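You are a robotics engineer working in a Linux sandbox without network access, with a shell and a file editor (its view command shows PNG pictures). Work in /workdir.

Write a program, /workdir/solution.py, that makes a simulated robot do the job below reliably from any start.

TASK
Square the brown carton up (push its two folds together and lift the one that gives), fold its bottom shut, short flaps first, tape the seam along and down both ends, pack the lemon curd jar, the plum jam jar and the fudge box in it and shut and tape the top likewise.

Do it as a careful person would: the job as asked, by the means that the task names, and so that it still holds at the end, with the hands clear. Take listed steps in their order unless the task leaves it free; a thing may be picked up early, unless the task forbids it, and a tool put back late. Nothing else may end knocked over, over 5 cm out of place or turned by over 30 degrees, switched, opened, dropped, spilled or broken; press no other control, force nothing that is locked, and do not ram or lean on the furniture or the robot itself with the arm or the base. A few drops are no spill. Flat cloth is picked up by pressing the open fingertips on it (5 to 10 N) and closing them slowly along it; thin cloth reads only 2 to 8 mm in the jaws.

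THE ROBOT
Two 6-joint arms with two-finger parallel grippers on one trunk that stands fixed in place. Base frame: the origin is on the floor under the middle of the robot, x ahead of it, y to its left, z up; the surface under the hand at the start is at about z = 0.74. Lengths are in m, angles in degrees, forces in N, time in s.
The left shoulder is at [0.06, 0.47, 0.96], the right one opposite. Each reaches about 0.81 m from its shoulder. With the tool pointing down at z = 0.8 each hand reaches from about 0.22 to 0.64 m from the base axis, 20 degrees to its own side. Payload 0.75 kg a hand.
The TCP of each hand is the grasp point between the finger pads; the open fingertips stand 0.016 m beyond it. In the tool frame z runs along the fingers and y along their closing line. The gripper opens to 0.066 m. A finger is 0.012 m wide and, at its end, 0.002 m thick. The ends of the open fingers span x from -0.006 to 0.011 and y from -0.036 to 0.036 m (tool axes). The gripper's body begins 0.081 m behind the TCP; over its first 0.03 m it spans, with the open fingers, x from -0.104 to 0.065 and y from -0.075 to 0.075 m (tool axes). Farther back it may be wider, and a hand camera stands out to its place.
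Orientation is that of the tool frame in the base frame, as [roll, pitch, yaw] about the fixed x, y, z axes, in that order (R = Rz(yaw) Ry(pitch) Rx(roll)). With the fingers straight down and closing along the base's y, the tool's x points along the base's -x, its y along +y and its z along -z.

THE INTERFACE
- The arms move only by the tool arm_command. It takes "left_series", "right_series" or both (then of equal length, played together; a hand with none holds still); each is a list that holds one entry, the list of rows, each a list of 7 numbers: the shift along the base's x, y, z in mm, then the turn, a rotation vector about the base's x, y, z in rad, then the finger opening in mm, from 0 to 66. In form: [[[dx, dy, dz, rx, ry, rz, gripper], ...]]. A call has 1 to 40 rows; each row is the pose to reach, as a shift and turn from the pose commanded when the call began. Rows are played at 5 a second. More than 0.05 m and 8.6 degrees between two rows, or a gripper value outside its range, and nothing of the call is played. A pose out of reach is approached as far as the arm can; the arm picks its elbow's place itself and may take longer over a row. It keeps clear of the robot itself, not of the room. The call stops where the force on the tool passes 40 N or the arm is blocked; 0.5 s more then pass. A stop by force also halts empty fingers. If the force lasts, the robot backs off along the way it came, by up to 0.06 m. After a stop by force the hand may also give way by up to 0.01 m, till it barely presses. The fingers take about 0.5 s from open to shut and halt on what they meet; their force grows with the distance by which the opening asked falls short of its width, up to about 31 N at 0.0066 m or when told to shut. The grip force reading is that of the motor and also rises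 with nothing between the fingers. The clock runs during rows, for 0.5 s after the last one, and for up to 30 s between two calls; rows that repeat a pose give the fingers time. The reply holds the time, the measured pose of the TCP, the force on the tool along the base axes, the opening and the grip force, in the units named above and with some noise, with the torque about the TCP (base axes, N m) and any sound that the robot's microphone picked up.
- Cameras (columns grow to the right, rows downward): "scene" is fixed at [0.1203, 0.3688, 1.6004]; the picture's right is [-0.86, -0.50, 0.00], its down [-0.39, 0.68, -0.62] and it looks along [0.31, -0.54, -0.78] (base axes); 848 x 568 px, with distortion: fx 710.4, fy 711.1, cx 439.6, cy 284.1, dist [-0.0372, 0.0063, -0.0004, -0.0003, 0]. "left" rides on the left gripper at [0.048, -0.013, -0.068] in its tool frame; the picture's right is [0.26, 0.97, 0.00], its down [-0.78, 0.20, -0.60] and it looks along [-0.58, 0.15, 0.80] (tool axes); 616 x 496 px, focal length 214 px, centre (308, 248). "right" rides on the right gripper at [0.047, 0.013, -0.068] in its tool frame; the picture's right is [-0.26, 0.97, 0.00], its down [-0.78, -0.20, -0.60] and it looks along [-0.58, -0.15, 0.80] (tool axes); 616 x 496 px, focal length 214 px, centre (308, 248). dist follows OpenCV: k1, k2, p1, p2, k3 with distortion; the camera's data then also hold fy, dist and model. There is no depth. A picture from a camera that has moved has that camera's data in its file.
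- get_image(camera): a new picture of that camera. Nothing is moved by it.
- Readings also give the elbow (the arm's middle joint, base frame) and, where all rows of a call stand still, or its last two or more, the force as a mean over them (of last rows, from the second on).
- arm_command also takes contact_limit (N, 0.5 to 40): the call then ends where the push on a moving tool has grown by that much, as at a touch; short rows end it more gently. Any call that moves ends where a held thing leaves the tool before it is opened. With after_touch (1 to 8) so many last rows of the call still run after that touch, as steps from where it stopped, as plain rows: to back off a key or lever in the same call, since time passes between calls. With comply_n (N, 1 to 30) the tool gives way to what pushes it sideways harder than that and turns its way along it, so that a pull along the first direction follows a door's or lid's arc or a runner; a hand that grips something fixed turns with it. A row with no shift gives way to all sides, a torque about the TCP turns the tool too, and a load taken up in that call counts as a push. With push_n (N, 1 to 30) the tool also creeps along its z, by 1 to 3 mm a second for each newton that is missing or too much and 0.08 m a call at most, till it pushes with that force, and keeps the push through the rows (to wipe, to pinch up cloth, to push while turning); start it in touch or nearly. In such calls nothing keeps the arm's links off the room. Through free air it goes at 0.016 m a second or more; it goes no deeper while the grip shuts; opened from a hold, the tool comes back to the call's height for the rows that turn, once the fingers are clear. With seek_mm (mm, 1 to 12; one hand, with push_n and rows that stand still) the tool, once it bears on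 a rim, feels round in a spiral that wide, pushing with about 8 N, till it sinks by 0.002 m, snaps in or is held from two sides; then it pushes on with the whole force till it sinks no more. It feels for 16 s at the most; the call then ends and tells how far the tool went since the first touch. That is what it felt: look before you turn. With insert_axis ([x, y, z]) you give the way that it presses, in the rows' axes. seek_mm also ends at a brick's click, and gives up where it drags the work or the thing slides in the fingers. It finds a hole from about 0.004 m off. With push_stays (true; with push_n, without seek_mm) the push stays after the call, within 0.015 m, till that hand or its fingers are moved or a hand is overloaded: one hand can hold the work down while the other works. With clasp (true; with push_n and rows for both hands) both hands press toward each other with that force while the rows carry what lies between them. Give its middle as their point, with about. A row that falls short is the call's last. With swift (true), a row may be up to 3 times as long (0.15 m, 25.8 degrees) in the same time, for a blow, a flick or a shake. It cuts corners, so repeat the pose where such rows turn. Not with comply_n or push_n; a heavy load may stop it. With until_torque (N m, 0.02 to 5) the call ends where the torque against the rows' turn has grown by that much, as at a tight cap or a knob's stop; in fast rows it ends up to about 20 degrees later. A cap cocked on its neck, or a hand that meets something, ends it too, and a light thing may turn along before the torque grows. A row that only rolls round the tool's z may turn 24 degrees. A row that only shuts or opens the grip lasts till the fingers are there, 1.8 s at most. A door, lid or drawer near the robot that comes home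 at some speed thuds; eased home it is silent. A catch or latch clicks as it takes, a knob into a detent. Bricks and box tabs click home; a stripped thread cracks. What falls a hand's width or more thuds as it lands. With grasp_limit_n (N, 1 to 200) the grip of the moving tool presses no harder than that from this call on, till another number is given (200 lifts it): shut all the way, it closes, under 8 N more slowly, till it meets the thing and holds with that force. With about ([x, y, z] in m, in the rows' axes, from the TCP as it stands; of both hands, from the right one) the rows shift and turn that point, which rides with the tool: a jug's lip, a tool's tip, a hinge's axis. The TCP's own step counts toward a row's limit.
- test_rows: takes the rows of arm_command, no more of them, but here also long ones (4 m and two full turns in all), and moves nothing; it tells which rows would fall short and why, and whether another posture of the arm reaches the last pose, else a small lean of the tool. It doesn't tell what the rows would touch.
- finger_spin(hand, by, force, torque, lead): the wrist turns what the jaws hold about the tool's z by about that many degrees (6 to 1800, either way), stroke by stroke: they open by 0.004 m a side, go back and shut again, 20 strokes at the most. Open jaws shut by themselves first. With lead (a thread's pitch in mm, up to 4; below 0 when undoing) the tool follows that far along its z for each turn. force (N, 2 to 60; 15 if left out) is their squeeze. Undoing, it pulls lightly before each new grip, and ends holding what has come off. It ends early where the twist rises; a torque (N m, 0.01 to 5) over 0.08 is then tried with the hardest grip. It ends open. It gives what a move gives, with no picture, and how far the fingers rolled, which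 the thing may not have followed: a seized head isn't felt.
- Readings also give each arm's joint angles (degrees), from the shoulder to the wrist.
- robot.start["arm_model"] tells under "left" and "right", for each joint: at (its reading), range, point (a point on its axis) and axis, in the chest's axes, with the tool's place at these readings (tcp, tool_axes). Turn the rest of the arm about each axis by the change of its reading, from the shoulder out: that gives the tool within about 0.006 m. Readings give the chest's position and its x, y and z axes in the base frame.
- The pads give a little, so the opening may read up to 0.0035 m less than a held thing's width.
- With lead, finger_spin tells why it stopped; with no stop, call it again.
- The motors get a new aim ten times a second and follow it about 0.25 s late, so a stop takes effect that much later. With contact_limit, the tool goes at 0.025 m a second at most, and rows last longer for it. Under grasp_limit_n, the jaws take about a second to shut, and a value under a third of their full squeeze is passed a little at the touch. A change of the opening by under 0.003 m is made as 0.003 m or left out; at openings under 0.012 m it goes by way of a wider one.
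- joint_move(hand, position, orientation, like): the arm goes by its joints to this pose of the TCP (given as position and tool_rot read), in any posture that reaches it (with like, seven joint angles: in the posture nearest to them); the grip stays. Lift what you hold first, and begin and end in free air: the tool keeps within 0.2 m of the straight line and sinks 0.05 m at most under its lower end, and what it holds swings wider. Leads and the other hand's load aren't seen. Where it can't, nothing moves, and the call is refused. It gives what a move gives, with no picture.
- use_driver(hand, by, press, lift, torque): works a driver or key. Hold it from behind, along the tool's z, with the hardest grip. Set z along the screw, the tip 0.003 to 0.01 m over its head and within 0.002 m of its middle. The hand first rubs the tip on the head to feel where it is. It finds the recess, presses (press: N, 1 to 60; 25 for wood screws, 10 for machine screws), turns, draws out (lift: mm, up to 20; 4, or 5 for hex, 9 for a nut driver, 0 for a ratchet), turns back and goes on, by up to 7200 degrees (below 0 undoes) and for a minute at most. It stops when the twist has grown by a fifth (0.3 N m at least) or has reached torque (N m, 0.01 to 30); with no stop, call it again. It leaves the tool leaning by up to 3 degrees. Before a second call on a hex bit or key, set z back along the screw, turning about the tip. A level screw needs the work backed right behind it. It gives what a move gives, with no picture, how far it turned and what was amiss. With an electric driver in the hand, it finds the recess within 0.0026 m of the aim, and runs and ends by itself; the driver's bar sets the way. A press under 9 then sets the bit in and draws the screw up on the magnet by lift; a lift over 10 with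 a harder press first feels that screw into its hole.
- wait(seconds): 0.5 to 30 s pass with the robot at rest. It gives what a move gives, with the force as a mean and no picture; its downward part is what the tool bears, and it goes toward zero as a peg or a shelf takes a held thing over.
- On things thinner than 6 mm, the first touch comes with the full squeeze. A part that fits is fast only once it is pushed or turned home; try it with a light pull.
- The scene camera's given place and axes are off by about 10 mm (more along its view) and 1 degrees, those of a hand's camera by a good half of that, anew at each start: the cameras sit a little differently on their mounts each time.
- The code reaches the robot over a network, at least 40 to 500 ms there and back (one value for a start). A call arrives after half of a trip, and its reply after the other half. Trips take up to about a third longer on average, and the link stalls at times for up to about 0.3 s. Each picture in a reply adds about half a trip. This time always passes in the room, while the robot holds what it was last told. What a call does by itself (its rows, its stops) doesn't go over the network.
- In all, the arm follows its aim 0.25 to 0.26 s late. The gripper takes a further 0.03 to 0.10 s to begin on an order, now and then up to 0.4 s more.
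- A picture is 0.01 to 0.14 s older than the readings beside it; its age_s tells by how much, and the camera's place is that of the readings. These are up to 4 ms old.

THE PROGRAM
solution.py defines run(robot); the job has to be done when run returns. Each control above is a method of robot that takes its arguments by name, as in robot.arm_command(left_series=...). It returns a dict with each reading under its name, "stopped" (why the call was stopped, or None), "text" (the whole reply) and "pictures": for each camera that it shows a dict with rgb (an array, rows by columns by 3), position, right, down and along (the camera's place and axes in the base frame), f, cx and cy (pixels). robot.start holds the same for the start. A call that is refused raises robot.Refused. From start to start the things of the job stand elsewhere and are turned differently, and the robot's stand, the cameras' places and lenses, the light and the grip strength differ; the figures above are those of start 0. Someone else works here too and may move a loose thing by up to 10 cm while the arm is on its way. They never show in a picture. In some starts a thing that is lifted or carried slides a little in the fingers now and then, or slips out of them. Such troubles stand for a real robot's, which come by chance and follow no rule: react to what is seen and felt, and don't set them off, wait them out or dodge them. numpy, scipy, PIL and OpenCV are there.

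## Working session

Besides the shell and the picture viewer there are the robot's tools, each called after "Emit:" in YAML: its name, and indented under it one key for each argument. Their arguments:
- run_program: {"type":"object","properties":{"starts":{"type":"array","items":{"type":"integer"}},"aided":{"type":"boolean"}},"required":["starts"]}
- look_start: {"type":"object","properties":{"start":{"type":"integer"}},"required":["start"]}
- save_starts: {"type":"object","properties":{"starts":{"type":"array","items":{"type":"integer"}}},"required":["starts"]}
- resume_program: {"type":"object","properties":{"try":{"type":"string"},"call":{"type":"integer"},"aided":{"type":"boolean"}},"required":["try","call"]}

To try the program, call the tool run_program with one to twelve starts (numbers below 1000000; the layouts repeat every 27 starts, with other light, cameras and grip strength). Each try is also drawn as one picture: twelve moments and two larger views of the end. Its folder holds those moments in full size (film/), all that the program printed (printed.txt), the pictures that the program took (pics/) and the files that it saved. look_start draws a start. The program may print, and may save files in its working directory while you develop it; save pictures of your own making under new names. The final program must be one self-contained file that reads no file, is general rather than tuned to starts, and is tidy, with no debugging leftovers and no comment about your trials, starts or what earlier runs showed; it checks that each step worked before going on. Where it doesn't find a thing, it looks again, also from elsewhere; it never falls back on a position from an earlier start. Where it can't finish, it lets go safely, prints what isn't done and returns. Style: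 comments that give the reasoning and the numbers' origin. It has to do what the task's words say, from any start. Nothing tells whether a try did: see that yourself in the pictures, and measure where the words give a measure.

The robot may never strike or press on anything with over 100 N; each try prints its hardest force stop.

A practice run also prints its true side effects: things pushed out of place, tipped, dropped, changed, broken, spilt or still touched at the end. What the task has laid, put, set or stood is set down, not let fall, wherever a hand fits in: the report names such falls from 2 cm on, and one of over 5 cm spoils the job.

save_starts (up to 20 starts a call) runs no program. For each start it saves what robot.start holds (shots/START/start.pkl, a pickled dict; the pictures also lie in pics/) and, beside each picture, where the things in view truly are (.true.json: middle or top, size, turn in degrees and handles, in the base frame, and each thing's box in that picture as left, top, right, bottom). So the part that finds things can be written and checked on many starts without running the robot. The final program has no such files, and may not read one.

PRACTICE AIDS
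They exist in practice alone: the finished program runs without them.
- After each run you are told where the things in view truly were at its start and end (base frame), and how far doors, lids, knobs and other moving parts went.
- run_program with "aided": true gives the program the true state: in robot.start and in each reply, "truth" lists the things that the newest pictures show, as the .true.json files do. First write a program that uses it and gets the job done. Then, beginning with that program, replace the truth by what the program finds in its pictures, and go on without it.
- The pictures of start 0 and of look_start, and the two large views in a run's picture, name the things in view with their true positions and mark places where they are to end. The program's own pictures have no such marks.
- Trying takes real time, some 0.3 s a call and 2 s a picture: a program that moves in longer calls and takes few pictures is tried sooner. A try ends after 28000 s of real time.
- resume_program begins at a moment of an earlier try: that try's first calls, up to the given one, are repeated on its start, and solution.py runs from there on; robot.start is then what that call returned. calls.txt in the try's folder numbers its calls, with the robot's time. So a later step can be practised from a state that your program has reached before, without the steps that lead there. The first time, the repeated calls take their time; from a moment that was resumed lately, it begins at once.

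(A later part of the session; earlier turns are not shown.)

```bash
cd /workdir && wc -l src/*.py && cat src/a_head.py src/b_arms.py
```

```text
   84 src/a_head.py
  248 src/b_arms.py
   86 src/c_things.py
  208 src/d_fit.py
   98 src/e_shapes.py
  219 src/f_eyes.py
  225 src/g1_goods.py
  228 src/g2_former.py
  136 src/g3_folder.py
  189 src/g4_taper.py
   64 src/g5_job.py
 1785 total
"""Square up a flat carton, tape its bottom, pack three goods, and tape its top.

The order of work:
  1. The goods wait on the free table beyond the tape gun, so that both hands have room.
  2. The flat carton is slid to where both arms reach its folds, and squared up.
  3. It is stood bottom up; the bottom is shut, short flaps first, and taped.
  4. It is turned over and packed; the top is shut and taped, and the gun is put back.

Lengths are in m, angles in degrees, forces in N and finger openings in mm. A pose is
(position, rotation matrix). For the carton, u runs along its length and n = Z x u.
"""
import copy
import itertools
import re

import cv2
import numpy as np
from numpy.lib.stride_tricks import sliding_window_view
from scipy.spatial.transform import Rotation

X, Y, Z = np.eye(3)
TABLE = 0.74
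SIDE = {"left": 1, "right": -1}


class Trouble(Exception):
    """A step did not work out. Whoever catches this looks again and retries, or gives up."""


# ---------------------------------------------------------------- geometry

def cosd(angle):
    return np.cos(np.radians(angle))


def sind(angle):
    return np.sin(np.radians(angle))


def unit(v):
    return np.asarray(v, float) / np.linalg.norm(v)


def heading(yaw):
    return np.array([cosd(yaw), sind(yaw), 0.0])


def yaw_of(v):
    return np.degrees(np.arctan2(v[1], v[0]))


def wrap(angle, period=360):
    return (angle + period / 2) % period - period / 2


def level(p, z=0.0):
    return np.array([p[0], p[1], z])


def from_vector(v):
    return cv2.Rodrigues(np.array(v, float))[0]


def to_vector(R):
    return Rotation.from_matrix(R).as_rotvec()


def about(axis, angle):
    return from_vector(unit(axis) * np.radians(angle))


def frame(z, y):
    """The tool's rotation with the fingers along z and closing as near to y as they can."""
    z = unit(z)
    y = unit(y - z * (y @ z))
    return np.column_stack([np.cross(y, z), y, z])


def slanted(ahead, dip, camera_up):
    """Fingers side by side that point along `ahead` and dip below it by an angle."""
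    z = ahead * cosd(dip) - Z * sind(dip)
    return frame(z, np.cross(ahead, Z) * (1 if camera_up else -1))


# ---------------------------------------------------------------- the arms

# The links, from robot.start["arm_model"]. The third joint does not exist on these arms.
UPPER_ARM, FOREARM, HAND = np.array([0.06, 0, 0.3]), 0.3, 0.1997
JOINTS = [0, 1, 3, 4, 5, 6]
LOW, HIGH = np.array([[-175, -104, 2, -175, -105, -175], [175, 70, 178, 175, 126, 175]])
# Joint stiffness in N m/rad, from how far the readings trail the command under known loads.
STIFFNESS = np.array([68, 140, 250, 40, 55, 5.0])
# Points on the fingertips' ends, in tool axes: their middle, their rubber pad, and their edge
# on the side away from the camera, which is slippery.
TIP, PAD, EDGE = np.array([[0.0025, 0, 0.016], [0, 0, 0.016], [-0.006, 0, 0.016]])
# The pads' ends grip card only while the fingers lean between -12 and 20 degrees off its normal.
GRIPPING = 6


def shoulder(hand):
    return np.array([0.06, 0.47 * SIDE[hand], 0.96])


def forward(hand, q):
    mirror = -SIDE[hand]
    waist = about(Z, mirror * q[0])
    forearm = waist @ about(Y, q[1] + q[3])
    R = forearm @ about(Z, mirror * q[4]) @ about(Y, q[5]) @ about(Z, mirror * q[6])
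    elbow = shoulder(hand) + waist @ about(Y, q[1]) @ UPPER_ARM
    return elbow + FOREARM * forearm[:, 2] + HAND * R[:, 2], R


def inverse(hand, p, R):
    """The joint angles for a pose, with the elbow up and the wrist bent forward."""
    w = p - HAND * R[:, 2] - shoulder(hand)
    upper = np.linalg.norm(UPPER_ARM)
    bend = (w @ w - upper ** 2 - FOREARM ** 2) / (2 * upper * FOREARM)
    if abs(bend) > 1:
        raise Trouble(f"the {hand} hand cannot reach {np.round(p, 2)}")
    elbow, offset = np.degrees(np.arccos(bend)), yaw_of(UPPER_ARM[[2, 0]])
    lift = (yaw_of([w[2], np.hypot(w[0], w[1])]) - offset
            - yaw_of([upper + FOREARM * bend, FOREARM * sind(elbow)]))
    W = (about(Z, yaw_of(w)) @ about(Y, lift + elbow + offset)).T @ R
    mirror = -SIDE[hand]
    return np.array([mirror * yaw_of(w), lift, 0, elbow + offset, mirror * yaw_of(W[:, 2]),
                     np.degrees(np.arccos(np.clip(W[2, 2], -1, 1))),
                     mirror * yaw_of([-W[2, 0], W[2, 1]])])


def jacobian(hand, p, R):
    """The shift and turn of the tool for a degree of each joint."""
    q = inverse(hand, p, R)
    nudged = [forward(hand, q + 0.01 * np.eye(7)[joint]) for joint in JOINTS]
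    return np.array([np.r_[p1 - p, to_vector(R1 @ R.T)] for p1, R1 in nudged]).T / 0.01


def loaded(hand, p, R, force, moment=(0, 0, 0)):
    """The pose to command so that the soft joints push with this force when the tool is at p."""
    q, torque = inverse(hand, p, R), np.degrees(np.r_[force, moment] @ jacobian(hand, p, R))
    q[JOINTS] += np.degrees(torque / STIFFNESS)
    return forward(hand, q)


def touching(hand, point, R, tip, force=(0, 0, 0)):
    """The pose that puts a point of the fingers on `point`, pushing with a force."""
    return loaded(hand, point - R @ tip, R, np.array(force, float))


def raised(pose, height):
    return pose[0] + height * Z, pose[1]


def swung(hand, pose, yaw):
    """The pose turned with the arm's waist, until the arm points at this yaw."""
    turn = about(Z, yaw - yaw_of(pose[0] - HAND * pose[1][:, 2] - shoulder(hand)))
    return shoulder(hand) + turn @ (pose[0] - shoulder(hand)), turn @ pose[1]


def drawn_in(hand, pose):
    """The pose, moved level toward the shoulder if that is needed to have it within easy reach."""
    wrist = pose[0] - HAND * pose[1][:, 2] - shoulder(hand)
    excess = np.linalg.norm(wrist[:2]) - np.sqrt(0.59 ** 2 - wrist[2] ** 2)
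    return pose[0] - max(0, excess) * unit(level(wrist)), pose[1]


def together(steps):
    """A list of {hand: pose} as {hand: list of poses}."""
    return {hand: [step[hand] for step in steps] for hand in steps[0]}


class Arms:
    """Moves the hands to poses in the room.

    The hands truly lie some millimetres and degrees from where they are read. Most of that is
    a constant offset of each joint, which the pictures reveal bit by bit; `error` is the rest,
    as last seen or felt. Every command makes up for both.
    """

    def __init__(self, robot):
        self.robot = robot
        self.reading = robot.start
        self.command = {hand: self.read(hand) for hand in SIDE}
        self.opening = {hand: min(66, self.width(hand)) for hand in SIDE}
        self.offsets = {hand: np.zeros(7) for hand in SIDE}
        self.error = {hand: (np.zeros(3), np.eye(3)) for hand in SIDE}
        self.holding = dict.fromkeys(SIDE, 0)    # the force that each hand was told to grip with
        self.sounds = []

    def read(self, hand):
        angles = self.reading[hand + "_tool_rot"]
        return (np.array(self.reading[hand + "_position"], float),
                Rotation.from_euler("xyz", angles, degrees=True).as_matrix())

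    def width(self, hand):
        return 1000 * self.reading[hand + "_gripper_width"]

    def by_offsets(self, hand, pose):
        return forward(hand, inverse(hand, *pose) + self.offsets[hand])

    def in_room(self, hand, pose):
        (shift, turn), (p, R) = self.error[hand], self.by_offsets(hand, pose)
        return p + shift, turn @ R

    def as_read(self, hand, pose):
        shift, turn = self.error[hand]
        return forward(hand, inverse(hand, pose[0] - shift, turn.T @ pose[1]) - self.offsets[hand])

    def comfort(self, hand, *poses):
        """The least margin of these poses, up to 30: in degrees from the joints' limits and from
        the straight wrist, where the arm stalls, and in steps of 2 mm from the arm's full stretch
        (0.606 m from shoulder to wrist). A margin of 10 is enough to work with."""
        margins = [30]
        for p, R, *_ in poses:
            margins.append((0.605 - np.linalg.norm(p - HAND * R[:, 2] - shoulder(hand))) / 0.002)
            if margins[-1] > 0:
                q = (inverse(hand, p, R) - self.offsets[hand])[JOINTS]
                margins += [q[4] - 8, *np.minimum(q - LOW, HIGH - q)]
        return min(margins)

    def correct(self, hand, miss):
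        """Takes note that the hand truly is this far from where it was reckoned to be."""
        shift, turn = self.error[hand]
        self.error[hand] = shift + miss, turn

    def pose(self, hand):
        """Where the hand has got to."""
        return self.in_room(hand, self.read(hand))

    def point(self, hand, tip):
        """Where a point of the hand, given in tool axes, has got to."""
        p, R = self.pose(hand)
        return p + R @ tip

    def aim(self, hand):
        """Where the hand was last told to go."""
        return self.in_room(hand, self.command[hand])

    def go(self, speed=0.2, turn=40, hold=0, **ways):
        """Moves the named hands in straight lines through poses, which may have the finger
        opening as a third entry. `hold` repeats the last row, to give the fingers time."""
        ways = {hand: way if isinstance(way, list) else [way] for hand, way in ways.items()}
        rows = {hand: [(*self.command[hand], self.opening[hand])] for hand in ways}
        for i in range(max(map(len, ways.values()))):
            legs = {}
            for hand, way in ways.items():
                goal, (p0, R0, opening) = way[min(i, len(way) - 1)], rows[hand][-1]
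                p1, R1 = self.as_read(hand, goal)
                legs[hand] = p0, R0, p1 - p0, to_vector(R1 @ R0.T), (*goal, opening)[2]
            seconds = max(max(np.linalg.norm(leg[2]) / speed,
                              np.degrees(np.linalg.norm(leg[3])) / turn) for leg in legs.values())
            count = max(1, int(np.ceil(5 * seconds - 1e-6)))
            for hand, (p0, R0, shift, spin, opening) in legs.items():
                rows[hand] += [(p0 + f * shift, from_vector(f * spin) @ R0, opening)
                               for f in np.arange(1, count + 1) / count]
        rows = {hand: way[1:] + way[-1:] * hold for hand, way in rows.items()}
        for first in range(0, max(map(len, rows.values())), 40):
            self.play({hand: way[first:first + 40] for hand, way in rows.items()})

    def play(self, rows, **series):
        for hand, way in rows.items():
            p0, R0 = self.command[hand]
            series[hand + "_series"] = [[np.r_[1000 * (p - p0), to_vector(R @ R0.T), opening].tolist()
                                         for p, R, opening in way]]
        try:
            self.reading = self.robot.arm_command(**series)
        except self.robot.Refused as refusal:
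            raise Trouble(f"a move was refused: {refusal}")
        for hand, way in rows.items():
            self.command[hand], self.opening[hand] = way[-1][:2], way[-1][2]
        text = self.reading["text"]
        for line in text.splitlines():
            if line.startswith("heard:"):
                self.sounds += line[6:].replace(",", " ").split()
        stop = self.reading["stopped"]
        if stop or "out of reach" in text:
            # The robot then takes the measured poses as the commanded ones.
            self.command = {hand: self.read(hand) for hand in SIDE}
            if not stop or "left the tool" not in stop or any(self.holding.values()):
                raise Trouble(stop or "a pose was out of reach")
            # Only a flap has got away from between the fingers, as it should.
            done = int(re.search(r"row (\d+)", stop)[1])
            self.play({hand: way[done:] or way[-1:] for hand, way in rows.items()})

    def swing(self, **goals):
        """Moves through free air joint by joint, which keeps clear of the straight wrist and
        of the joints' limits. The tool never dips below the lower end of its way."""
        ends = {hand: (inverse(hand, *self.aim(hand)), inverse(hand, *goal[:2]))
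                for hand, goal in goals.items()}
        count = int(max(np.abs(q1 - q0).max() for q0, q1 in ends.values()) / 12) + 1
        ways = {}
        for hand, (q0, q1) in ends.items():
            floor = min(self.aim(hand)[0][2], goals[hand][0][2])
            poses = [forward(hand, q0 + (q1 - q0) * (i + 1) / count) for i in range(count)]
            ways[hand] = [(level(p, max(p[2], floor)), R, *goals[hand][2:]) for p, R in poses]
        self.go(speed=0.245, turn=42.5, **ways)

    def settle(self, rounds=2, **goals):
        """Takes out what friction and weight leave between the command and the hand."""
        for _ in range(rounds):
            miss = {hand: goal[0] - self.pose(hand)[0] for hand, goal in goals.items()}
            if max(np.linalg.norm(m) for m in miss.values()) < 0.002:
                break
            self.go(speed=0.05, **{hand: (self.aim(hand)[0] + miss[hand], *goal[1:])
                                   for hand, goal in goals.items()})

    def shift(self, speed=0.15, **shifts):
        if shifts:
            self.go(speed, **{hand: (self.aim(hand)[0] + shift, self.aim(hand)[1])
                              for hand, shift in shifts.items()})

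    def rise(self, height, hands=SIDE):
        """Lifts the hands that are below this height up to it: straight, as far as they reach."""
        ways = {}
        for hand in hands:
            p, R = self.aim(hand)
            if p[2] < height - 0.005:
                ways[hand] = [drawn_in(hand, (level(p, z), R)) for z in np.linspace(p[2], height, 4)[1:]]
        if ways:
            self.go(0.15, **ways)

    def grip(self, hand, force=200):
        """Shuts the fingers, with no more than this force."""
        self.play({hand: [(*self.command[hand], 0)] * 3}, grasp_limit_n=force)
        self.holding[hand] = force

    def release(self, hand, opening=66):
        force, self.holding[hand] = self.holding[hand], 0
        self.play({hand: [(*self.command[hand], opening)] * 3})
        if 0 < force < 200:    # the limit is lifted only once the fingers are off the thing
            self.play({hand: [(*self.command[hand], opening)]}, grasp_limit_n=200)
```

```bash
cd /workdir && cat src/g4_taper.py src/g5_job.py
```

```text
class Taper(Folder):
    """Works the tape gun with the right hand while the left one keeps the flaps down. The roller's
    place is given along the seam, from its middle, and by its height above the carton's top."""

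    WALL = (LENGTH + CARD) / 2 + ROLLER_RADIUS    # how far along the roller is on an end wall
    home = None    # where the gun lay
    top = lead = 0

    @staticmethod
    def gun_pose(gun, lean, skew):
        axes = about(Z, gun.yaw + skew)
        return gun.centre + gun.axes @ GUN_GRIP, axes @ frame(X * sind(lean) - Z * cosd(lean), -Y)

    def gun_way(self, gun):
        """How far the tool leans toward the roller, and is turned off the handle's line.

        Lifted, the gun's weight turns it in the pads until it hangs 47 degrees from the fingers.
        So they lean as near to that as the wrist and the camera's mount (40 degrees) allow.
        """
        def score(way):
            pose = self.gun_pose(gun, *way)
            return min(self.arms.comfort("right", pose, raised(pose, 0.04)), 12) + way[0] / 10 - abs(way[1]) / 3
        return max(itertools.product(range(10, 41, 5), (0, -5, 5, -10, 10)), key=score)

    def over_gun(self, pose, height):
        """A pose above the gun, with the wrist on the same side of straight as for the grip."""
        def tipped(angle):
            return pose[0] + height * Z, about(-pose[1][:, 1], angle) @ pose[1]
        return tipped(max(range(0, 31, 5), key=lambda a: min(self.arms.comfort("right", tipped(a)), 12) - a / 100))

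    def fetch_gun(self):
        """Takes the gun by the front of its handle."""
        arms, eyes = self.arms, self.eyes
        arms.swing(right=(*self.over_gun(self.gun_pose(eyes.gun, *self.gun_way(eyes.gun)), 0.15), 56))
        way = self.gun_way(eyes.gun_on_table())
        arms.swing(right=raised(self.gun_pose(eyes.gun, *way), 0.04))
        pose = self.gun_pose(eyes.gun_on_table(), *way)
        arms.settle(right=raised(pose, 0.035))
        arms.shift(0.08, right=-0.035 * Z)
        arms.settle(1, right=pose)
        # A light grip lets the gun turn all the way now, rather than later on the carton.
        arms.grip("right", 15)
        if not 15 < arms.width("right") < 28:
            raise Trouble("the fingers missed the gun's handle")
        self.home = self.home or eyes.gun
        arms.go(0.1, right=raised(pose, 0.04))
        arms.swing(right=self.over_gun(pose, 0.14))
        arms.grip("right")
        arms.swing(right=self.over_gun(pose, 0.28))
        hanging = about(Y, -47) @ np.diag([1, -1, -1])
        eyes.gun_grip = hanging @ -GUN_GRIP + 0.01 * X, hanging
        eyes.gun_in_hand()

    def return_gun(self):
        """Lays the gun down where it was: the roller first, then the handle."""
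        arms, eyes = self.arms, self.eyes
        pose = self.gun_pose(self.home, *self.gun_way(self.home))
        arms.error["right"] = 0 * Z, np.eye(3)
        arms.swing(right=swung("right", arms.aim("right"), yaw_of(pose[0] - shoulder("right"))))
        arms.swing(right=self.over_gun(pose, 0.28))
        arms.swing(right=raised(pose, 0.04))
        arms.shift(0.04, right=-0.046 * Z)
        arms.release("right", 50)
        eyes.gun, self.home = self.home, None
        arms.shift(0.1, right=0.046 * Z)
        arms.swing(right=self.over_gun(pose, 0.15))
        eyes.gun_on_table()

    def rolling(self, along, height, lean, push=0.0, press=0.0, aside=0.0):
        """The pose that has the roller's axis at a place in the seam's plane and the handle
        leaning toward the robot, with the gun's weight and a force at the roller made up for."""
        box, (offset, turn) = self.eyes.carton, self.eyes.gun_grip
        roller = level(box.centre, self.top + height) + along * box.u + aside * box.n
        ahead = box.u * sind(lean) - Z * cosd(lean)
        axes = np.column_stack([ahead, np.cross(-box.n, ahead), -box.n])
        centre = roller - axes @ ROLLER
        R = axes @ turn.T
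        p, force = centre - R @ offset, push * box.u - press * Z
        moment = np.cross(roller - p, force) + np.cross(centre - p, GUN_WEIGHT * Z)
        R = from_vector(box.n * (moment @ box.n) / PAD_STIFFNESS) @ R
        return loaded("right", p, R, force + GUN_WEIGHT * Z, moment)

    def roller(self):
        """Where the roller's axis is: along the seam, aside of it and above it."""
        box, (offset, turn), (p, R) = self.eyes.carton, self.eyes.gun_grip, self.arms.pose("right")
        return box.axes.T @ (p + R @ (offset + turn @ ROLLER) - level(box.centre, self.top))

    def correct(self, miss):
        self.arms.correct("right", self.eyes.carton.axes @ miss)

    def roll(self, along, height, lean, push=0.0, press=0.0):
        """One step. The joints' friction leaves the roller up to 0.008 m off, now this way and now
        that; only what it strays aside beyond half of that is steered against."""
        self.arms.go(0.04, right=self.rolling(along, height, lean, push, press, self.lead))
        aside = self.roller()[1]
        self.lead = np.clip(self.lead - 0.6 * (aside - np.clip(aside, -0.002, 0.002)), -0.01, 0.01)
        return self.roller()

    def sight_roller(self):
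        """Holds the roller before the left camera, to see where it truly is."""
        self.lead, misses = 0, []
        for along, height in ((0.04, 0.042), (0.025, 0.03)):
            self.roll(along, height, 10)
            misses.append(self.eyes.roller())
            if misses[-1] is not None:
                self.arms.correct("right", misses[-1])
        if all(miss is None for miss in misses):
            raise Trouble("the gun's roller is not to be seen")

    def roll_on_top(self, *steps):
        for along, lean in steps:
            height = self.roll(along, ROLLER_RADIUS, lean, 0, 4)[2]
            self.correct(np.clip(ROLLER_RADIUS - height, -0.003, 0.003) * Z)

    def start_strip(self):
        """Up the far wall and onto the top, as far as the left hand allows."""
        self.sight_roller()
        self.roll(self.WALL + 0.02, 0.03, 10)
        self.roll(self.WALL + 0.016, -0.052, 10)
        # The tape's end takes only under about 5 N. That push also tells where the wall is: the
        # play in the wrist and the pads then hides 0.012 m from the readings.
        self.arms.sounds.clear()
        self.roll(self.WALL, -0.052, 10, -3.5)
        self.correct((self.WALL - 0.012 - self.roll(self.WALL, -0.042, 10, -3.5)[0]) * X)
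        self.roll(self.WALL, -0.02, 10, -2)
        wall = self.roll(self.WALL, -0.005, 10, -2)[0]
        # Tape is not laid across a gap, so the roller feels its way round each edge.
        for height in np.arange(0.003, 0.025, 0.005):
            along, _, reached = self.roll(self.WALL, height, 10, -2)
            if along < wall - 0.006 or reached > ROLLER_RADIUS - 0.002:
                break
        self.roll(self.WALL - 0.012, height, 11, -2)
        self.roll(0.095, ROLLER_RADIUS, 14, -1.5, 3)
        self.roll_on_top((0.07, 20), (0.04, 25))

    def finish_strip(self):
        arms, top = self.arms, self.top
        # The tape now holds the flaps, so the left hand can get off the seam.
        arms.go(0.08, left=[self.on_seam(top, 0.02, 0), self.across(top, 0.02, 0.02, 28),
                            self.across(top, 0.02, 0, 28, press=14)])
        # Leaning by 50 degrees, the gun's side plate clears the edge all the way down the wall.
        self.roll_on_top((0.01, 32), (-0.02, 38), (-0.05, 43), (-0.075, 48), (-0.09, 50))
        for along in np.arange(-0.106, -0.145, -0.007):
            if self.roll(along, ROLLER_RADIUS, 50, 0, 6)[2] < 0.006:
                break
        self.correct((0.002 - self.WALL - self.roller()[0]) * X)
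        for height, push in ((-0.008, 1), (-0.025, 2.5), (-0.04, 2.5), (-0.055, 2.5)):
            self.roll(-self.WALL, height, 50, push)
        whole = "snap" not in arms.sounds
        # Tipping the gun toward the wall brings the blade onto the tape.
        arms.sounds.clear()
        for lean in (42, 36, 30, 24):
            self.roll(-self.WALL, -0.055, lean, 1)
            if "snap" in arms.sounds:
                break
        arms.go(0.08, right=[self.rolling(-0.16, -0.02, 45), self.rolling(-0.19, 0.08, 45)])
        return whole

    def strip_seen(self):
        """Looks at the carton from both ends: is there tape all along the seam and down them?"""
        arms, eyes, box = self.arms, self.eyes, self.eyes.carton
        over = level(box.centre, self.top + 0.08)
        arms.swing(left=(over - 0.18 * box.u, slanted(box.u, 75, False), 66),
                   right=(over + 0.2 * box.u - 0.1 * box.n, frame(box.n - 1.2 * box.u - Z, -box.n - 0.8 * box.u), 66))
        eyes.box(box.state, "left", "right")
        return True

    def tape(self, top):
        """One strip: up the far wall, along the seam and down the near wall."""
        arms, self.top = self.arms, top + 0.002
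        self.fetch_gun()
        arms.go(left=self.on_seam(self.top))
        self.eyes.box(self.eyes.carton.state, "left")
        # The gun is turned to its work out on the right, where it meets nothing.
        beside = self.rolling(0.06, 0.05, 10, aside=-0.12)
        arms.swing(right=swung("right", beside, -10))
        arms.swing(right=beside)
        self.eyes.gun_in_hand()
        arms.go(0.1, right=self.rolling(0.04, 0.05, 10))
        self.start_strip()
        if "rip" not in arms.sounds:
            raise Trouble("the tape did not take")
        self.finish_strip()
        arms.go(0.12, right=self.rolling(-0.05, 0.12, 30, aside=-0.2))
        arms.go(left=[self.across(self.top, 0.02, 0.04, 28), self.across(self.top, -0.05, 0.13, 30)])
        self.return_gun()
        self.strip_seen()


class Job:
    """Takes the step that the carton's state calls for, until it is packed and shut."""

    def __init__(self, robot):
        self.arms = arms = Arms(robot)
        self.eyes = eyes = Eyes(arms)
        self.packer, self.former, self.taper = Packer(arms, eyes), Former(arms, eyes), Taper(arms, eyes)
        self.openings = itertools.cycle((11, 9, 14))
        self.done = False

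    def open_carton(self):
        self.packer.clear_goods()
        self.former.slide_flat()
        self.former.square_up(next(self.openings))

    def close_bottom(self):
        self.former.turn_to_work_place()
        self.taper.shut_bottom()
        self.taper.tape(BOTTOM_UP)

    def close_top(self):
        for name in PACKING:
            if not self.eyes.goods[name].packed:
                self.packer.pack(name)
        self.taper.shut_top()
        self.taper.tape(UPRIGHT)
        self.done = True

    def step(self):
        {"flat": self.open_carton, "lying": self.former.stand_bottom_up, "bottom up": self.taper.crease_bottom,
         "creased": self.close_bottom, "taped": self.former.stand_on_end, "on end": self.former.stand_upright,
         "upright": self.taper.spread_long_flaps, "spread": self.close_top}[self.eyes.carton.state]()

    def let_go(self):
        """Sets down what the hands hold, and draws them back and up."""
        arms = self.arms
        self.packer.put_back()
        for hand in SIDE:
            if arms.holding[hand]:
                arms.release(hand)
        arms.shift(0.08, **{hand: -0.04 * arms.aim(hand)[1][:, 2] for hand in SIDE if arms.aim(hand)[0][2] < CLEAR})
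        arms.rise(CLEAR + 0.04)

    def work(self):
        self.eyes.survey()
        troubles = 0
        while not self.done:
            before = self.eyes.carton.state
            try:
                self.step()
            except Trouble as trouble:
                print("Trouble:", trouble)
                troubles += 1
                if troubles > 4 or before not in ("flat", "lying"):
                    raise
                self.let_go()
                self.eyes.look_over(sorted({before, self.eyes.carton.state}))
        self.arms.swing(**REST)


def run(robot):
    Job(robot).work()
```

```bash
cd /workdir && cat src/c_things.py src/d_fit.py src/e_shapes.py
```

```text
# ---------------------------------------------------------------- the things

# The carton, from hinge to hinge, and the height of its upper long hinges when it stands on its
# top flaps or on its taped bottom. The short flaps hinge one thickness of card lower.
LENGTH, WIDTH, WALL, FLAP, CARD = 0.21, 0.15, 0.096, 0.076, 0.0035
SLOTS = 0.001, 0.006    # how much narrower than their walls the long and the short flaps are
BOTTOM_UP, UPRIGHT = 0.9125, 0.837
SHORT_MOMENT, LONG_MOMENT = 0.14, 0.22    # N m to fold a flap, from the wrists' readings
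# Each good's place in the carton for the TCP, along and across, and how far the tool is tipped.
PACKING = {"fudge box": (-0.046, 0, 26), "first jar": (-0.006, 0.034, 0), "second jar": (-0.006, -0.034, 0)}
JAR, FUDGE, GUN_HEIGHT = (0.053, 0.053, 0.064), (0.09, 0.05, 0.035), TABLE + 0.029
FUDGE_GRIP = 10    # N: the card box bears about 25 N, less than the fingers' full squeeze
# The gun's axes: x from handle to roller, z up as it lies on the table, from its middle.
GUN_GRIP, ROLLER = np.array([-0.05, -0.0174, -0.004]), np.array([0.141, -0.05, 0])
ROLL, ROLLER_RADIUS, TAPE = (0.0305, 0.009), 0.0125, 0.048
GUN_WEIGHT, PAD_STIFFNESS = 5, 14    # N, and N m/rad with which the pads resist its twisting


class Thing:
    """A rigid thing: where its middle is and how it is turned."""

    def __init__(self, centre, axes, size=(0, 0, 0)):
        self.size = np.array(size, float)
        self.move_to(centre, axes)

    def move_to(self, centre, axes):
        """`axes` is a rotation matrix, or the yaw of a thing that is level."""
        self.centre = np.array(centre, float)
        self.axes = about(Z, axes) if np.isscalar(axes) else axes
        self.yaw = yaw_of(self.axes[:, 0])
        self.u, self.n = heading(self.yaw), heading(self.yaw + 90)
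        self.values = *self.centre[:2], self.yaw

    def turn_from(self, other):
        return wrap(self.yaw - other.yaw)

    def toward(self, goal, share):
        """The thing part of the way to a goal."""
        return Thing(self.centre + share * (goal.centre - self.centre), self.yaw + share * goal.turn_from(self))

    def carry(self, before, pose):
        """Where a pose goes when it rides along from the thing `before` to this one."""
        turn = self.axes @ before.axes.T
        return self.centre + turn @ (pose[0] - before.centre), turn @ pose[1]


class Good(Thing):
    @property
    def round(self):
        return self.size[0] == self.size[1]

    @property
    def width(self):
        return self.size[1]

    @property
    def top(self):
        return self.centre[2] + self.size[2] / 2

    @property
    def packed(self):
        return self.top - self.size[2] > TABLE + CARD

    def closing_yaws(self):
        return range(0, 360, 15) if self.round else (self.yaw + 90, self.yaw - 90)

    def turn_from(self, other):
        return 0 if self.round else wrap(self.yaw - other.yaw, 180)


class Carton(Thing):
    """Its centre is on the table, under the middle of its four walls."""

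    state, angle, flaps = "flat", 2, (0, 0, 0, 0)

    def expect(self, state, centre, yaw):
        """Takes note of what a step should have done; the next look tells whether it did."""
        self.state = state
        self.move_to(centre, yaw)

    def distance(self, place):
        """How far a place on the table is from the flat blank."""
        local = self.axes.T @ (level(place) - level(self.centre))
        return np.linalg.norm(np.maximum(np.abs(local) - ((LENGTH + WIDTH) / 2, WALL / 2 + FLAP, 0), 0))



# ---------------------------------------------------------------- fitting shapes to pictures

# How much a pixel looks like a thing, from 0 to 1, given r = log(red / green) and
# y = log(green / blue) less those of the table. The things' own (r, y) are noted beside them.
COLOURS = {
    "card": lambda r, y: np.where((r > 0.36) | (r < -0.1) | (y > 3 * np.abs(r) + 0.12) | (y < r - 0.15),
                                  np.nan, (r + y / 2 - 0.1) / 0.2),    # 0.19, 0.25; the rest may hide it
    "tape": lambda r, y: np.minimum((r + y / 4 - 0.28) / 0.22, y / 0.3),                    # 0.40, 0.85
    "gun": lambda r, y: (r + y / 4 - 0.22) / 0.2,                                           # tape, or red
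    "red": lambda r, y: (r - y / 2 - 0.25) / 0.3,                                           # 1.05, 0.10
    "gold": lambda r, y: np.minimum((y - 2.3 * np.abs(r)) / 0.3, (y - 0.15) / 0.4),         # 0.22, 0.90
    "teal": lambda r, y: (-r - 0.04) / 0.14,                                                # -0.23, 0.02
}
NEAR = 0.01    # shapes are cut off this far in front of the lens


class View:
    """A hand camera's picture, with the pose that the hand was read to have.

    `pose` is where the hand is reckoned to be. The columns of `joint_slack` are the likely ways,
    as shift and turn, in which the joints' offsets put it off that; `slack` is how far it may
    be off beyond those, in m and rad.
    """

    def __init__(self, hand, picture, read, mount, white):
        self.hand, self.read, self.mount = hand, read, mount
        self.pose, self.joint_slack, self.slack = read, 0, (0, 0)
        self.focal, self.middle = picture["f"], np.array([picture["cx"], picture["cy"]]) - 0.5
        self.rgb = picture["rgb"].astype(np.float32)
        log = np.log(cv2.GaussianBlur(self.rgb, (0, 0), 0.8) + 4) - np.log(white + 4).astype(np.float32)
        self.r, self.y, self.light = log[..., 0] - log[..., 1], log[..., 1] - log[..., 2], np.exp(log[..., 0])
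        self.fields = {}

    def field(self, colour):
        """How much each pixel has a colour. It is NaN on the dark grey robot, which may hide a
        thing, and wherever it is too dark to tell."""
        if colour == "dark":
            return np.clip((0.62 - self.light) / 0.25, 0, 1)
        if colour not in self.fields:
            grey = np.hypot(self.r, self.y) < 0.25
            self.fields[colour] = np.where(self.light < np.where(grey, 0.36, 0.12), 0 if colour == "tape" else np.nan,
                                           np.clip(COLOURS[colour](self.r, self.y), 0, 1)).astype(np.float32)
        return self.fields[colour]

    def ignore(self, part):
        """Blanks out what a convex part, given in tool axes, hides."""
        pixels = self.pixels((part - self.mount[0]) @ self.mount[1])
        cv2.fillConvexPoly(self.light, cv2.convexHull(pixels.astype(np.int32)), 0)

    def camera(self):
        p, R = self.pose
        return p + R @ self.mount[0], R @ self.mount[1]

    def local(self, points):
        eye, axes = self.camera()
        return (points - eye) @ axes

    def pixels(self, local):
        return self.middle + self.focal * local[:, :2] / np.maximum(local[:, 2:], NEAR)

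    def shows(self, colour, points):
        """How much each point has a colour in the picture; NaN where that cannot be seen."""
        local = self.local(points)
        return np.where(local[:, 2] > NEAR, self.sample(self.field(colour), self.pixels(local)[None])[0], np.nan)

    @staticmethod
    def sample(image, pixels):
        return cv2.remap(image, pixels.astype(np.float32), None, cv2.INTER_LINEAR, borderValue=(np.nan,) * 3)

    def outline(self, parts, shown):
        """Points on the outline of convex parts, where it belongs to the first `shown` of them:
        each as a mix of all their corners, and with its outward direction in the picture."""
        corners = self.local(np.vstack(parts))
        every, covered = np.eye(len(corners)), np.zeros(self.rgb.shape[:2], np.float32)
        mixes, normals, first = [every[:0]], [np.zeros((0, 2))], 0
        for number, part in enumerate(parts):
            mix, first = every[first:first + len(part)], first + len(part)
            depth = mix @ corners[:, 2]
            i, j = np.nonzero((depth > NEAR)[:, None] & (depth <= NEAR))
            cut = ((depth[i] - NEAR) / (depth[i] - depth[j]))[:, None]
            mix = np.vstack([mix[depth > NEAR], (1 - cut) * mix[i] + cut * mix[j]])
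            if len(mix) < 3:
                continue
            pixels = self.pixels(mix @ corners)
            hull = cv2.convexHull(pixels.astype(np.float32), returnPoints=False)[:, 0]
            cv2.fillConvexPoly(covered, np.round(16 * pixels[hull]).astype(np.int32), 1, shift=4)
            for a, b in zip(hull, np.roll(hull, -1)) if number < shown else ():
                # A point every 3 mm or so, and closer on what is right before the lens.
                step = np.clip(0.04 * (mix[[a, b]] @ corners[:, 2]).max(), 0.001, 0.003)
                count = int(np.linalg.norm((mix[b] - mix[a]) @ corners) / step) + 1
                mixes.append(mix[a] + ((np.arange(count) + 0.5) / count)[:, None] * (mix[b] - mix[a]))
                normals.append(np.tile(unit((pixels[b] - pixels[a])[::-1] * (1, -1)), (count, 1)))
        mixes, normals = np.vstack(mixes), np.vstack(normals)
        if not len(mixes):
            return mixes, normals
        pixels = self.pixels(mixes @ corners)
        outer = (self.sample(covered, pixels[:, None] + np.array([[2.0], [4.0]]) * normals[:, None]) < 0.5).all(axis=1)
        return mixes[outer], normals[outer]

    def edges(self, colour, pixels, normals, reach):
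        """How far along its normal from each pixel the colour ends, if within reach; else NaN.
        Also tells where both sides of the pixel can be seen at all."""
        window = int(np.clip(reach / 4, 2, 6))
        steps = np.arange(-reach - window - 1, reach + window + 2)
        line = pixels[:, None] + steps[:, None] * normals[:, None]
        runs = sliding_window_view(self.sample(self.field(colour), line), window, axis=1).mean(axis=2)
        drop = runs[:, :2 * reach + 1] - runs[:, -2 * reach - 1:]
        offsets = np.arange(-reach, reach + 1)
        best = (np.nan_to_num(drop) - 0.3 * np.abs(offsets) / reach).argmax(axis=1)
        rows = np.arange(len(best))
        # The colour scales are not linear, so the exact place is where the raw picture is steepest.
        steep = np.nan_to_num(np.diff(self.sample(self.rgb, line), axis=1) ** 2).sum(axis=2) + 1
        around = np.arange(-2, 2)
        weight = steep[rows[:, None], (best + window + 1)[:, None] + around]
        place = offsets[best] + weight @ (around + 0.5) / weight.sum(axis=1)
        return np.where(np.nan_to_num(drop[rows, best]) > 0.35, place, np.nan), np.isfinite(drop[:, reach])


class Fit:
    """A shape fitted to its outline in some views, together with the hands' errors.

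    `shape(values)` gives layers, each as a colour, convex parts of that colour, and parts that
    may hide them. `spread` says how far each value may be from its guess. The outline is first
    sought within `reach` pixels.
    """

    def __init__(self, shape, guess, spread, views, reach):
        self.views = views = [copy.copy(view) for view in views]
        guess, spread, starts = np.array(guess, float), np.array(spread, float), [view.pose for view in views]
        # The unknowns, in units of their spreads: the values, both arms' joint offsets, and
        # what is left of each view's error.
        count, size = len(guess), len(guess) + 12 + 6 * len(views)
        slacks = np.zeros((len(views), 6, size))
        for i, view in enumerate(views):
            slacks[i, :, count:count + 12] = view.joint_slack
            slacks[i, :, count + 12 + 6 * i:count + 18 + 6 * i] = np.diag(np.repeat(view.slack, 3))
        state = np.zeros(size)
        for reach in [max(3, int(reach * 0.7 ** max(0, i - 1))) for i in range(4 + int(2 * np.log(reach)))]:
            layers = shape(guess + spread * state[:count])
            changed = [shape(guess + spread * state[:count] + 0.01 * change) for change in np.diag(spread)]
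            found, self.tally = [np.zeros((0, size + 2))], np.zeros((len(views), 2), int)
            for k, (colour, parts, hiding) in enumerate(layers):
                corners = np.vstack(parts + hiding)
                moves = np.array([np.vstack(other[k][1] + other[k][2]) - corners for other in changed]) / 0.01
                for view, slack, tally in zip(views, slacks, self.tally):
                    found.append(self.compare(view, slack, tally, colour, parts, hiding, moves, reach))
            found = np.vstack(found)
            rows, misses, noises, step = found[:, :-2], found[:, -2], found[:, -1], np.zeros(size)
            for share in (2, 1, 0.5, 0.3, 0.2):    # points that do not follow the others lose their say
                weight = 1 / (noises ** 2 + reach ** 2 / 10) / (1 + ((misses - rows @ step) / (1 + share * reach)) ** 2) ** 2
                covariance = np.linalg.inv(rows.T * weight @ rows + np.eye(size))
                step = covariance @ (rows.T * weight @ misses - state)
            state += step
            for view, (p, R), off in zip(views, starts, slacks @ state):
                view.pose = p + off[:3], from_vector(off[3:]) @ R
        self.values, self.doubt = guess + spread * state[:count], spread * np.sqrt(np.diag(covariance)[:count])
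        self.joints = state[count:count + 12], covariance[count:count + 12, count:count + 12]
        self.confirmed, plain = self.tally.sum(axis=0)
        # The score is the share of the outline that was confirmed, less something for how far the
        # unknowns had to go: each view accounts for about 4 of that surprise. The 10 keeps a few
        # chance points from making a match.
        self.surprise = state @ state
        self.score = self.confirmed / (plain + 10) - (self.surprise / (20 + 25 * len(views))) ** 2

    @staticmethod
    def compare(view, slack, tally, colour, parts, hiding, moves, reach):
        """For each point of the outline that has an edge near it: how the unknowns move it along
        its normal, how far off the edge is, and the noise of that, all in pixels. Adds to the
        tally how many points were confirmed, and how many were in plain sight."""
        mixes, normals = view.outline(parts + hiding, len(parts))
        if not len(mixes):
            return np.zeros((0, slack.shape[1] + 2))
        points = mixes @ np.vstack(parts + hiding)
        local = view.local(points)
        miss, plain = view.edges(colour, view.pixels(local), normals, reach)
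        found, scale = np.isfinite(miss), view.focal / local[:, 2]
        close = np.nan_to_num(np.abs(miss), nan=99) < 2 + 0.001 * scale
        tally += close.sum(), (close | plain).sum()
        slope = np.c_[normals, -(normals * local[:, :2]).sum(axis=1) / local[:, 2]] * scale[:, None] @ view.camera()[1].T
        rows = -np.c_[slope, np.cross(points - view.pose[0], slope)] @ slack
        rows[:, :len(moves)] = ((mixes @ moves) * slope).sum(axis=2).T
        # Half a pixel and half a millimetre, but as if an outline held only 20 such findings,
        # since neighbouring points share their faults.
        noise = (0.5 + 0.0005 * scale) * np.sqrt(max(1, found.sum() / 20))
        return np.c_[rows, miss, noise][found]


def search(shape, guess, views, radius, turn):
    """Rough places for a shape whose first values are x, y and yaw, within a radius and a turn
    of the guess: those where the most of it falls on its colours. Yields the best first."""
    layers, middle = shape(guess), level(guess)
    step = max(0.008, np.ptp(np.vstack(layers[0][1]), axis=0).max() / 20)
    xy = np.mgrid[-radius:radius:step, -radius:radius:step, 0:1].reshape(3, -1).T
    yaws = np.arange(-(turn // 10), turn // 10 + 1) * 10
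    scores = np.zeros((len(yaws), len(xy)))
    for colour, parts, _ in layers:
        inner = np.vstack([part.mean(axis=0) + f * (part[::len(part) // 8] - part.mean(axis=0))[:8]
                           for part in parts for f in (0.5, 0.9)])
        for view in views:
            for score, yaw in zip(scores, yaws):
                points = middle + xy[:, None] + (inner - middle) @ about(Z, yaw).T
                pixels = view.pixels(view.local(points.reshape(-1, 3))).reshape(len(xy), -1, 2)
                score += np.nan_to_num(view.sample(view.field(colour), pixels)).mean(axis=1)
    while scores.max() > 0.1:
        k, i = np.unravel_index(scores.argmax(), scores.shape)
        yield np.r_[guess[:2] + xy[i, :2], guess[2] + yaws[k], guess[3:]]
        scores[np.ix_(np.abs(yaws - yaws[k]) < 25, np.linalg.norm(xy - xy[i], axis=1) < 0.04)] = 0
# ---------------------------------------------------------------- the things' shapes
# Each is a function of x, y, yaw and further values, as Fit and search take them.

CORNERS = np.array(list(itertools.product((-0.5, 0.5), repeat=3)))
RING = np.array([heading(yaw) for yaw in range(0, 360, 15)])


def block(middle, *edges):
    return middle + CORNERS @ np.array(edges)


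def drum(x, y, radius, bottom, top):
    """An upright cylinder."""
    return np.vstack([(x, y, z) + radius * RING for z in (bottom, top)])


def placed(parts, centre, axes):
    return [centre + part @ axes.T for part in parts]


def finger_shape(_):
    """The last 0.028 m of the open fingers, in tool axes."""
    return [("dark", [np.array([(x, side * y, 0.016) for x in (-0.0024, 0.0075) for y in (0.033, 0.0347)]
                               + [(x, side * y, -0.012) for x in (-0.0122, 0.0128) for y in (0.0357, 0.048)])
                      for side in (-1, 1)], [])]


def jar_shape(values, foot=TABLE):
    """The lid. The glass below it has no clear outline."""
    x, y, _ = values
    return [("gold", [drum(x, y, JAR[0] / 2, foot + 0.052, foot + JAR[2])], [drum(x, y, 0.028, foot, foot + 0.05)])]


def fudge_shape(values, foot=TABLE):
    x, y, yaw = values
    return [("teal", [block((x, y, foot + FUDGE[2] / 2), *(about(Z, yaw) * FUDGE).T)], [])]


def gun_layers(centre, axes):
    """The roll and the handle, whose edges are rounded by 3 mm; and the red hub on the roll."""
    handle = np.array([(x, GUN_GRIP[1] + a * y, b * z) for x in (-0.1535, -0.03)
                       for y, z in ((0.01, 0.013), (0.007, 0.016)) for a in (-1, 1) for b in (-1, 1)])
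    run = np.vstack([drum(*ROLLER[:2], 0.015, -0.028, 0.028), drum(*ROLL, 0.046, -TAPE / 2, TAPE / 2)])
    roll, hub = drum(*ROLL, 0.0527, -TAPE / 2, TAPE / 2), drum(*ROLL, 0.0364, TAPE / 2 - 0.001, TAPE / 2)
    handle, run, roll, hub = placed([handle, run, roll, hub], centre, axes)
    return [("gun", [roll, handle], [run]), ("red", [hub], [])]


def roller_layers(centre, axes):
    """The tape where it comes from the roll and goes round the roller, which it meets at 212
    degrees from the gun's x. It is cut into flat pieces; what lies beyond is left unsaid."""
    path = [ROLLER + ROLLER_RADIUS * heading(yaw) for yaw in range(212, 333, 30)]
    path = [path[0] + run * heading(122) for run in (0.11, 0.025)] + path
    hiding, *pieces = placed([block((a + b) / 2, b - a, TAPE * Z, 0.0001 * np.cross(unit(b - a), Z))
                              for a, b in zip(path, path[1:])], centre, axes)
    return [("tape", pieces, [hiding])]


def gun_shape(values):
    x, y, yaw = values
    return gun_layers(np.array([x, y, GUN_HEIGHT]), about(Z, yaw))


def carton_parts(angle, upper, lower):
    """Four walls and eight flaps, about the walls' middle. `angle` is that between a long and a
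    short wall. The flaps' angles, inward, are given for the right, far, left and near side."""
    parts, slant = [], heading(angle)
    for side, (along, length, reach, half) in enumerate(
            [(X, LENGTH, -WIDTH * slant, WALL / 2), (slant, WIDTH, LENGTH * X, WALL / 2 - CARD),
             (-X, LENGTH, WIDTH * slant, WALL / 2), (-slant, WIDTH, -LENGTH * X, WALL / 2 - CARD)]):
        out = np.array([along[1], -along[0], 0])
        middle = (reach + CARD * out) / 2
        parts.append(block(middle, length * along, CARD * out, 2 * half * Z))
        for up, fold in ((Z, upper[side]), (-Z, lower[side])):
            way, face = up * cosd(fold) - out * sind(fold), out * cosd(fold) + up * sind(fold)
            parts.append(block(middle + half * up + FLAP / 2 * way, (length - SLOTS[side % 2]) * along,
                               CARD * face, FLAP * way))
    return parts


OPEN, CREASED, SHUT, SPREAD = (0, 0, 0, 0), (0, 94, 0, 94), (90, 94, 90, 94), (-55, 0, -55, 0)
# For each state of the carton: how it is turned from standing, its walls' angle, and its upper
# and lower flaps' angles.
STATES = {"flat": (about(X, 90), 2, OPEN, OPEN), "lying": (about(X, 90), 88, OPEN, OPEN),
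          "bottom up": (np.eye(3), 90, OPEN, OPEN), "creased": (np.eye(3), 90, CREASED, OPEN),
          "taped": (np.eye(3), 90, SHUT, OPEN), "on end": (about(Y, -90), 90, SHUT, OPEN),
          "upright": (np.eye(3), 90, OPEN, SHUT), "spread": (np.eye(3), 90, SPREAD, SHUT),
          "half shut": (np.eye(3), 90, (-55, 94, -55, 85), SHUT), "shut": (np.eye(3), 90, SHUT, SHUT)}


def carton_shape(state):
    """Its further values are the walls' angle and the upper flaps' angles."""
    def shape(values):
        x, y, yaw, angle, *upper = values
        turn = about(Z, yaw) @ STATES[state][0] @ about(Z, 90 - angle if state == "on end" else 0)
        parts = placed(carton_parts(angle, upper, STATES[state][3]), 0, turn)
        return [("card", placed(parts, np.array([x, y, TABLE - min(part[:, 2].min() for part in parts)]), np.eye(3)), [])]
    return shape
```

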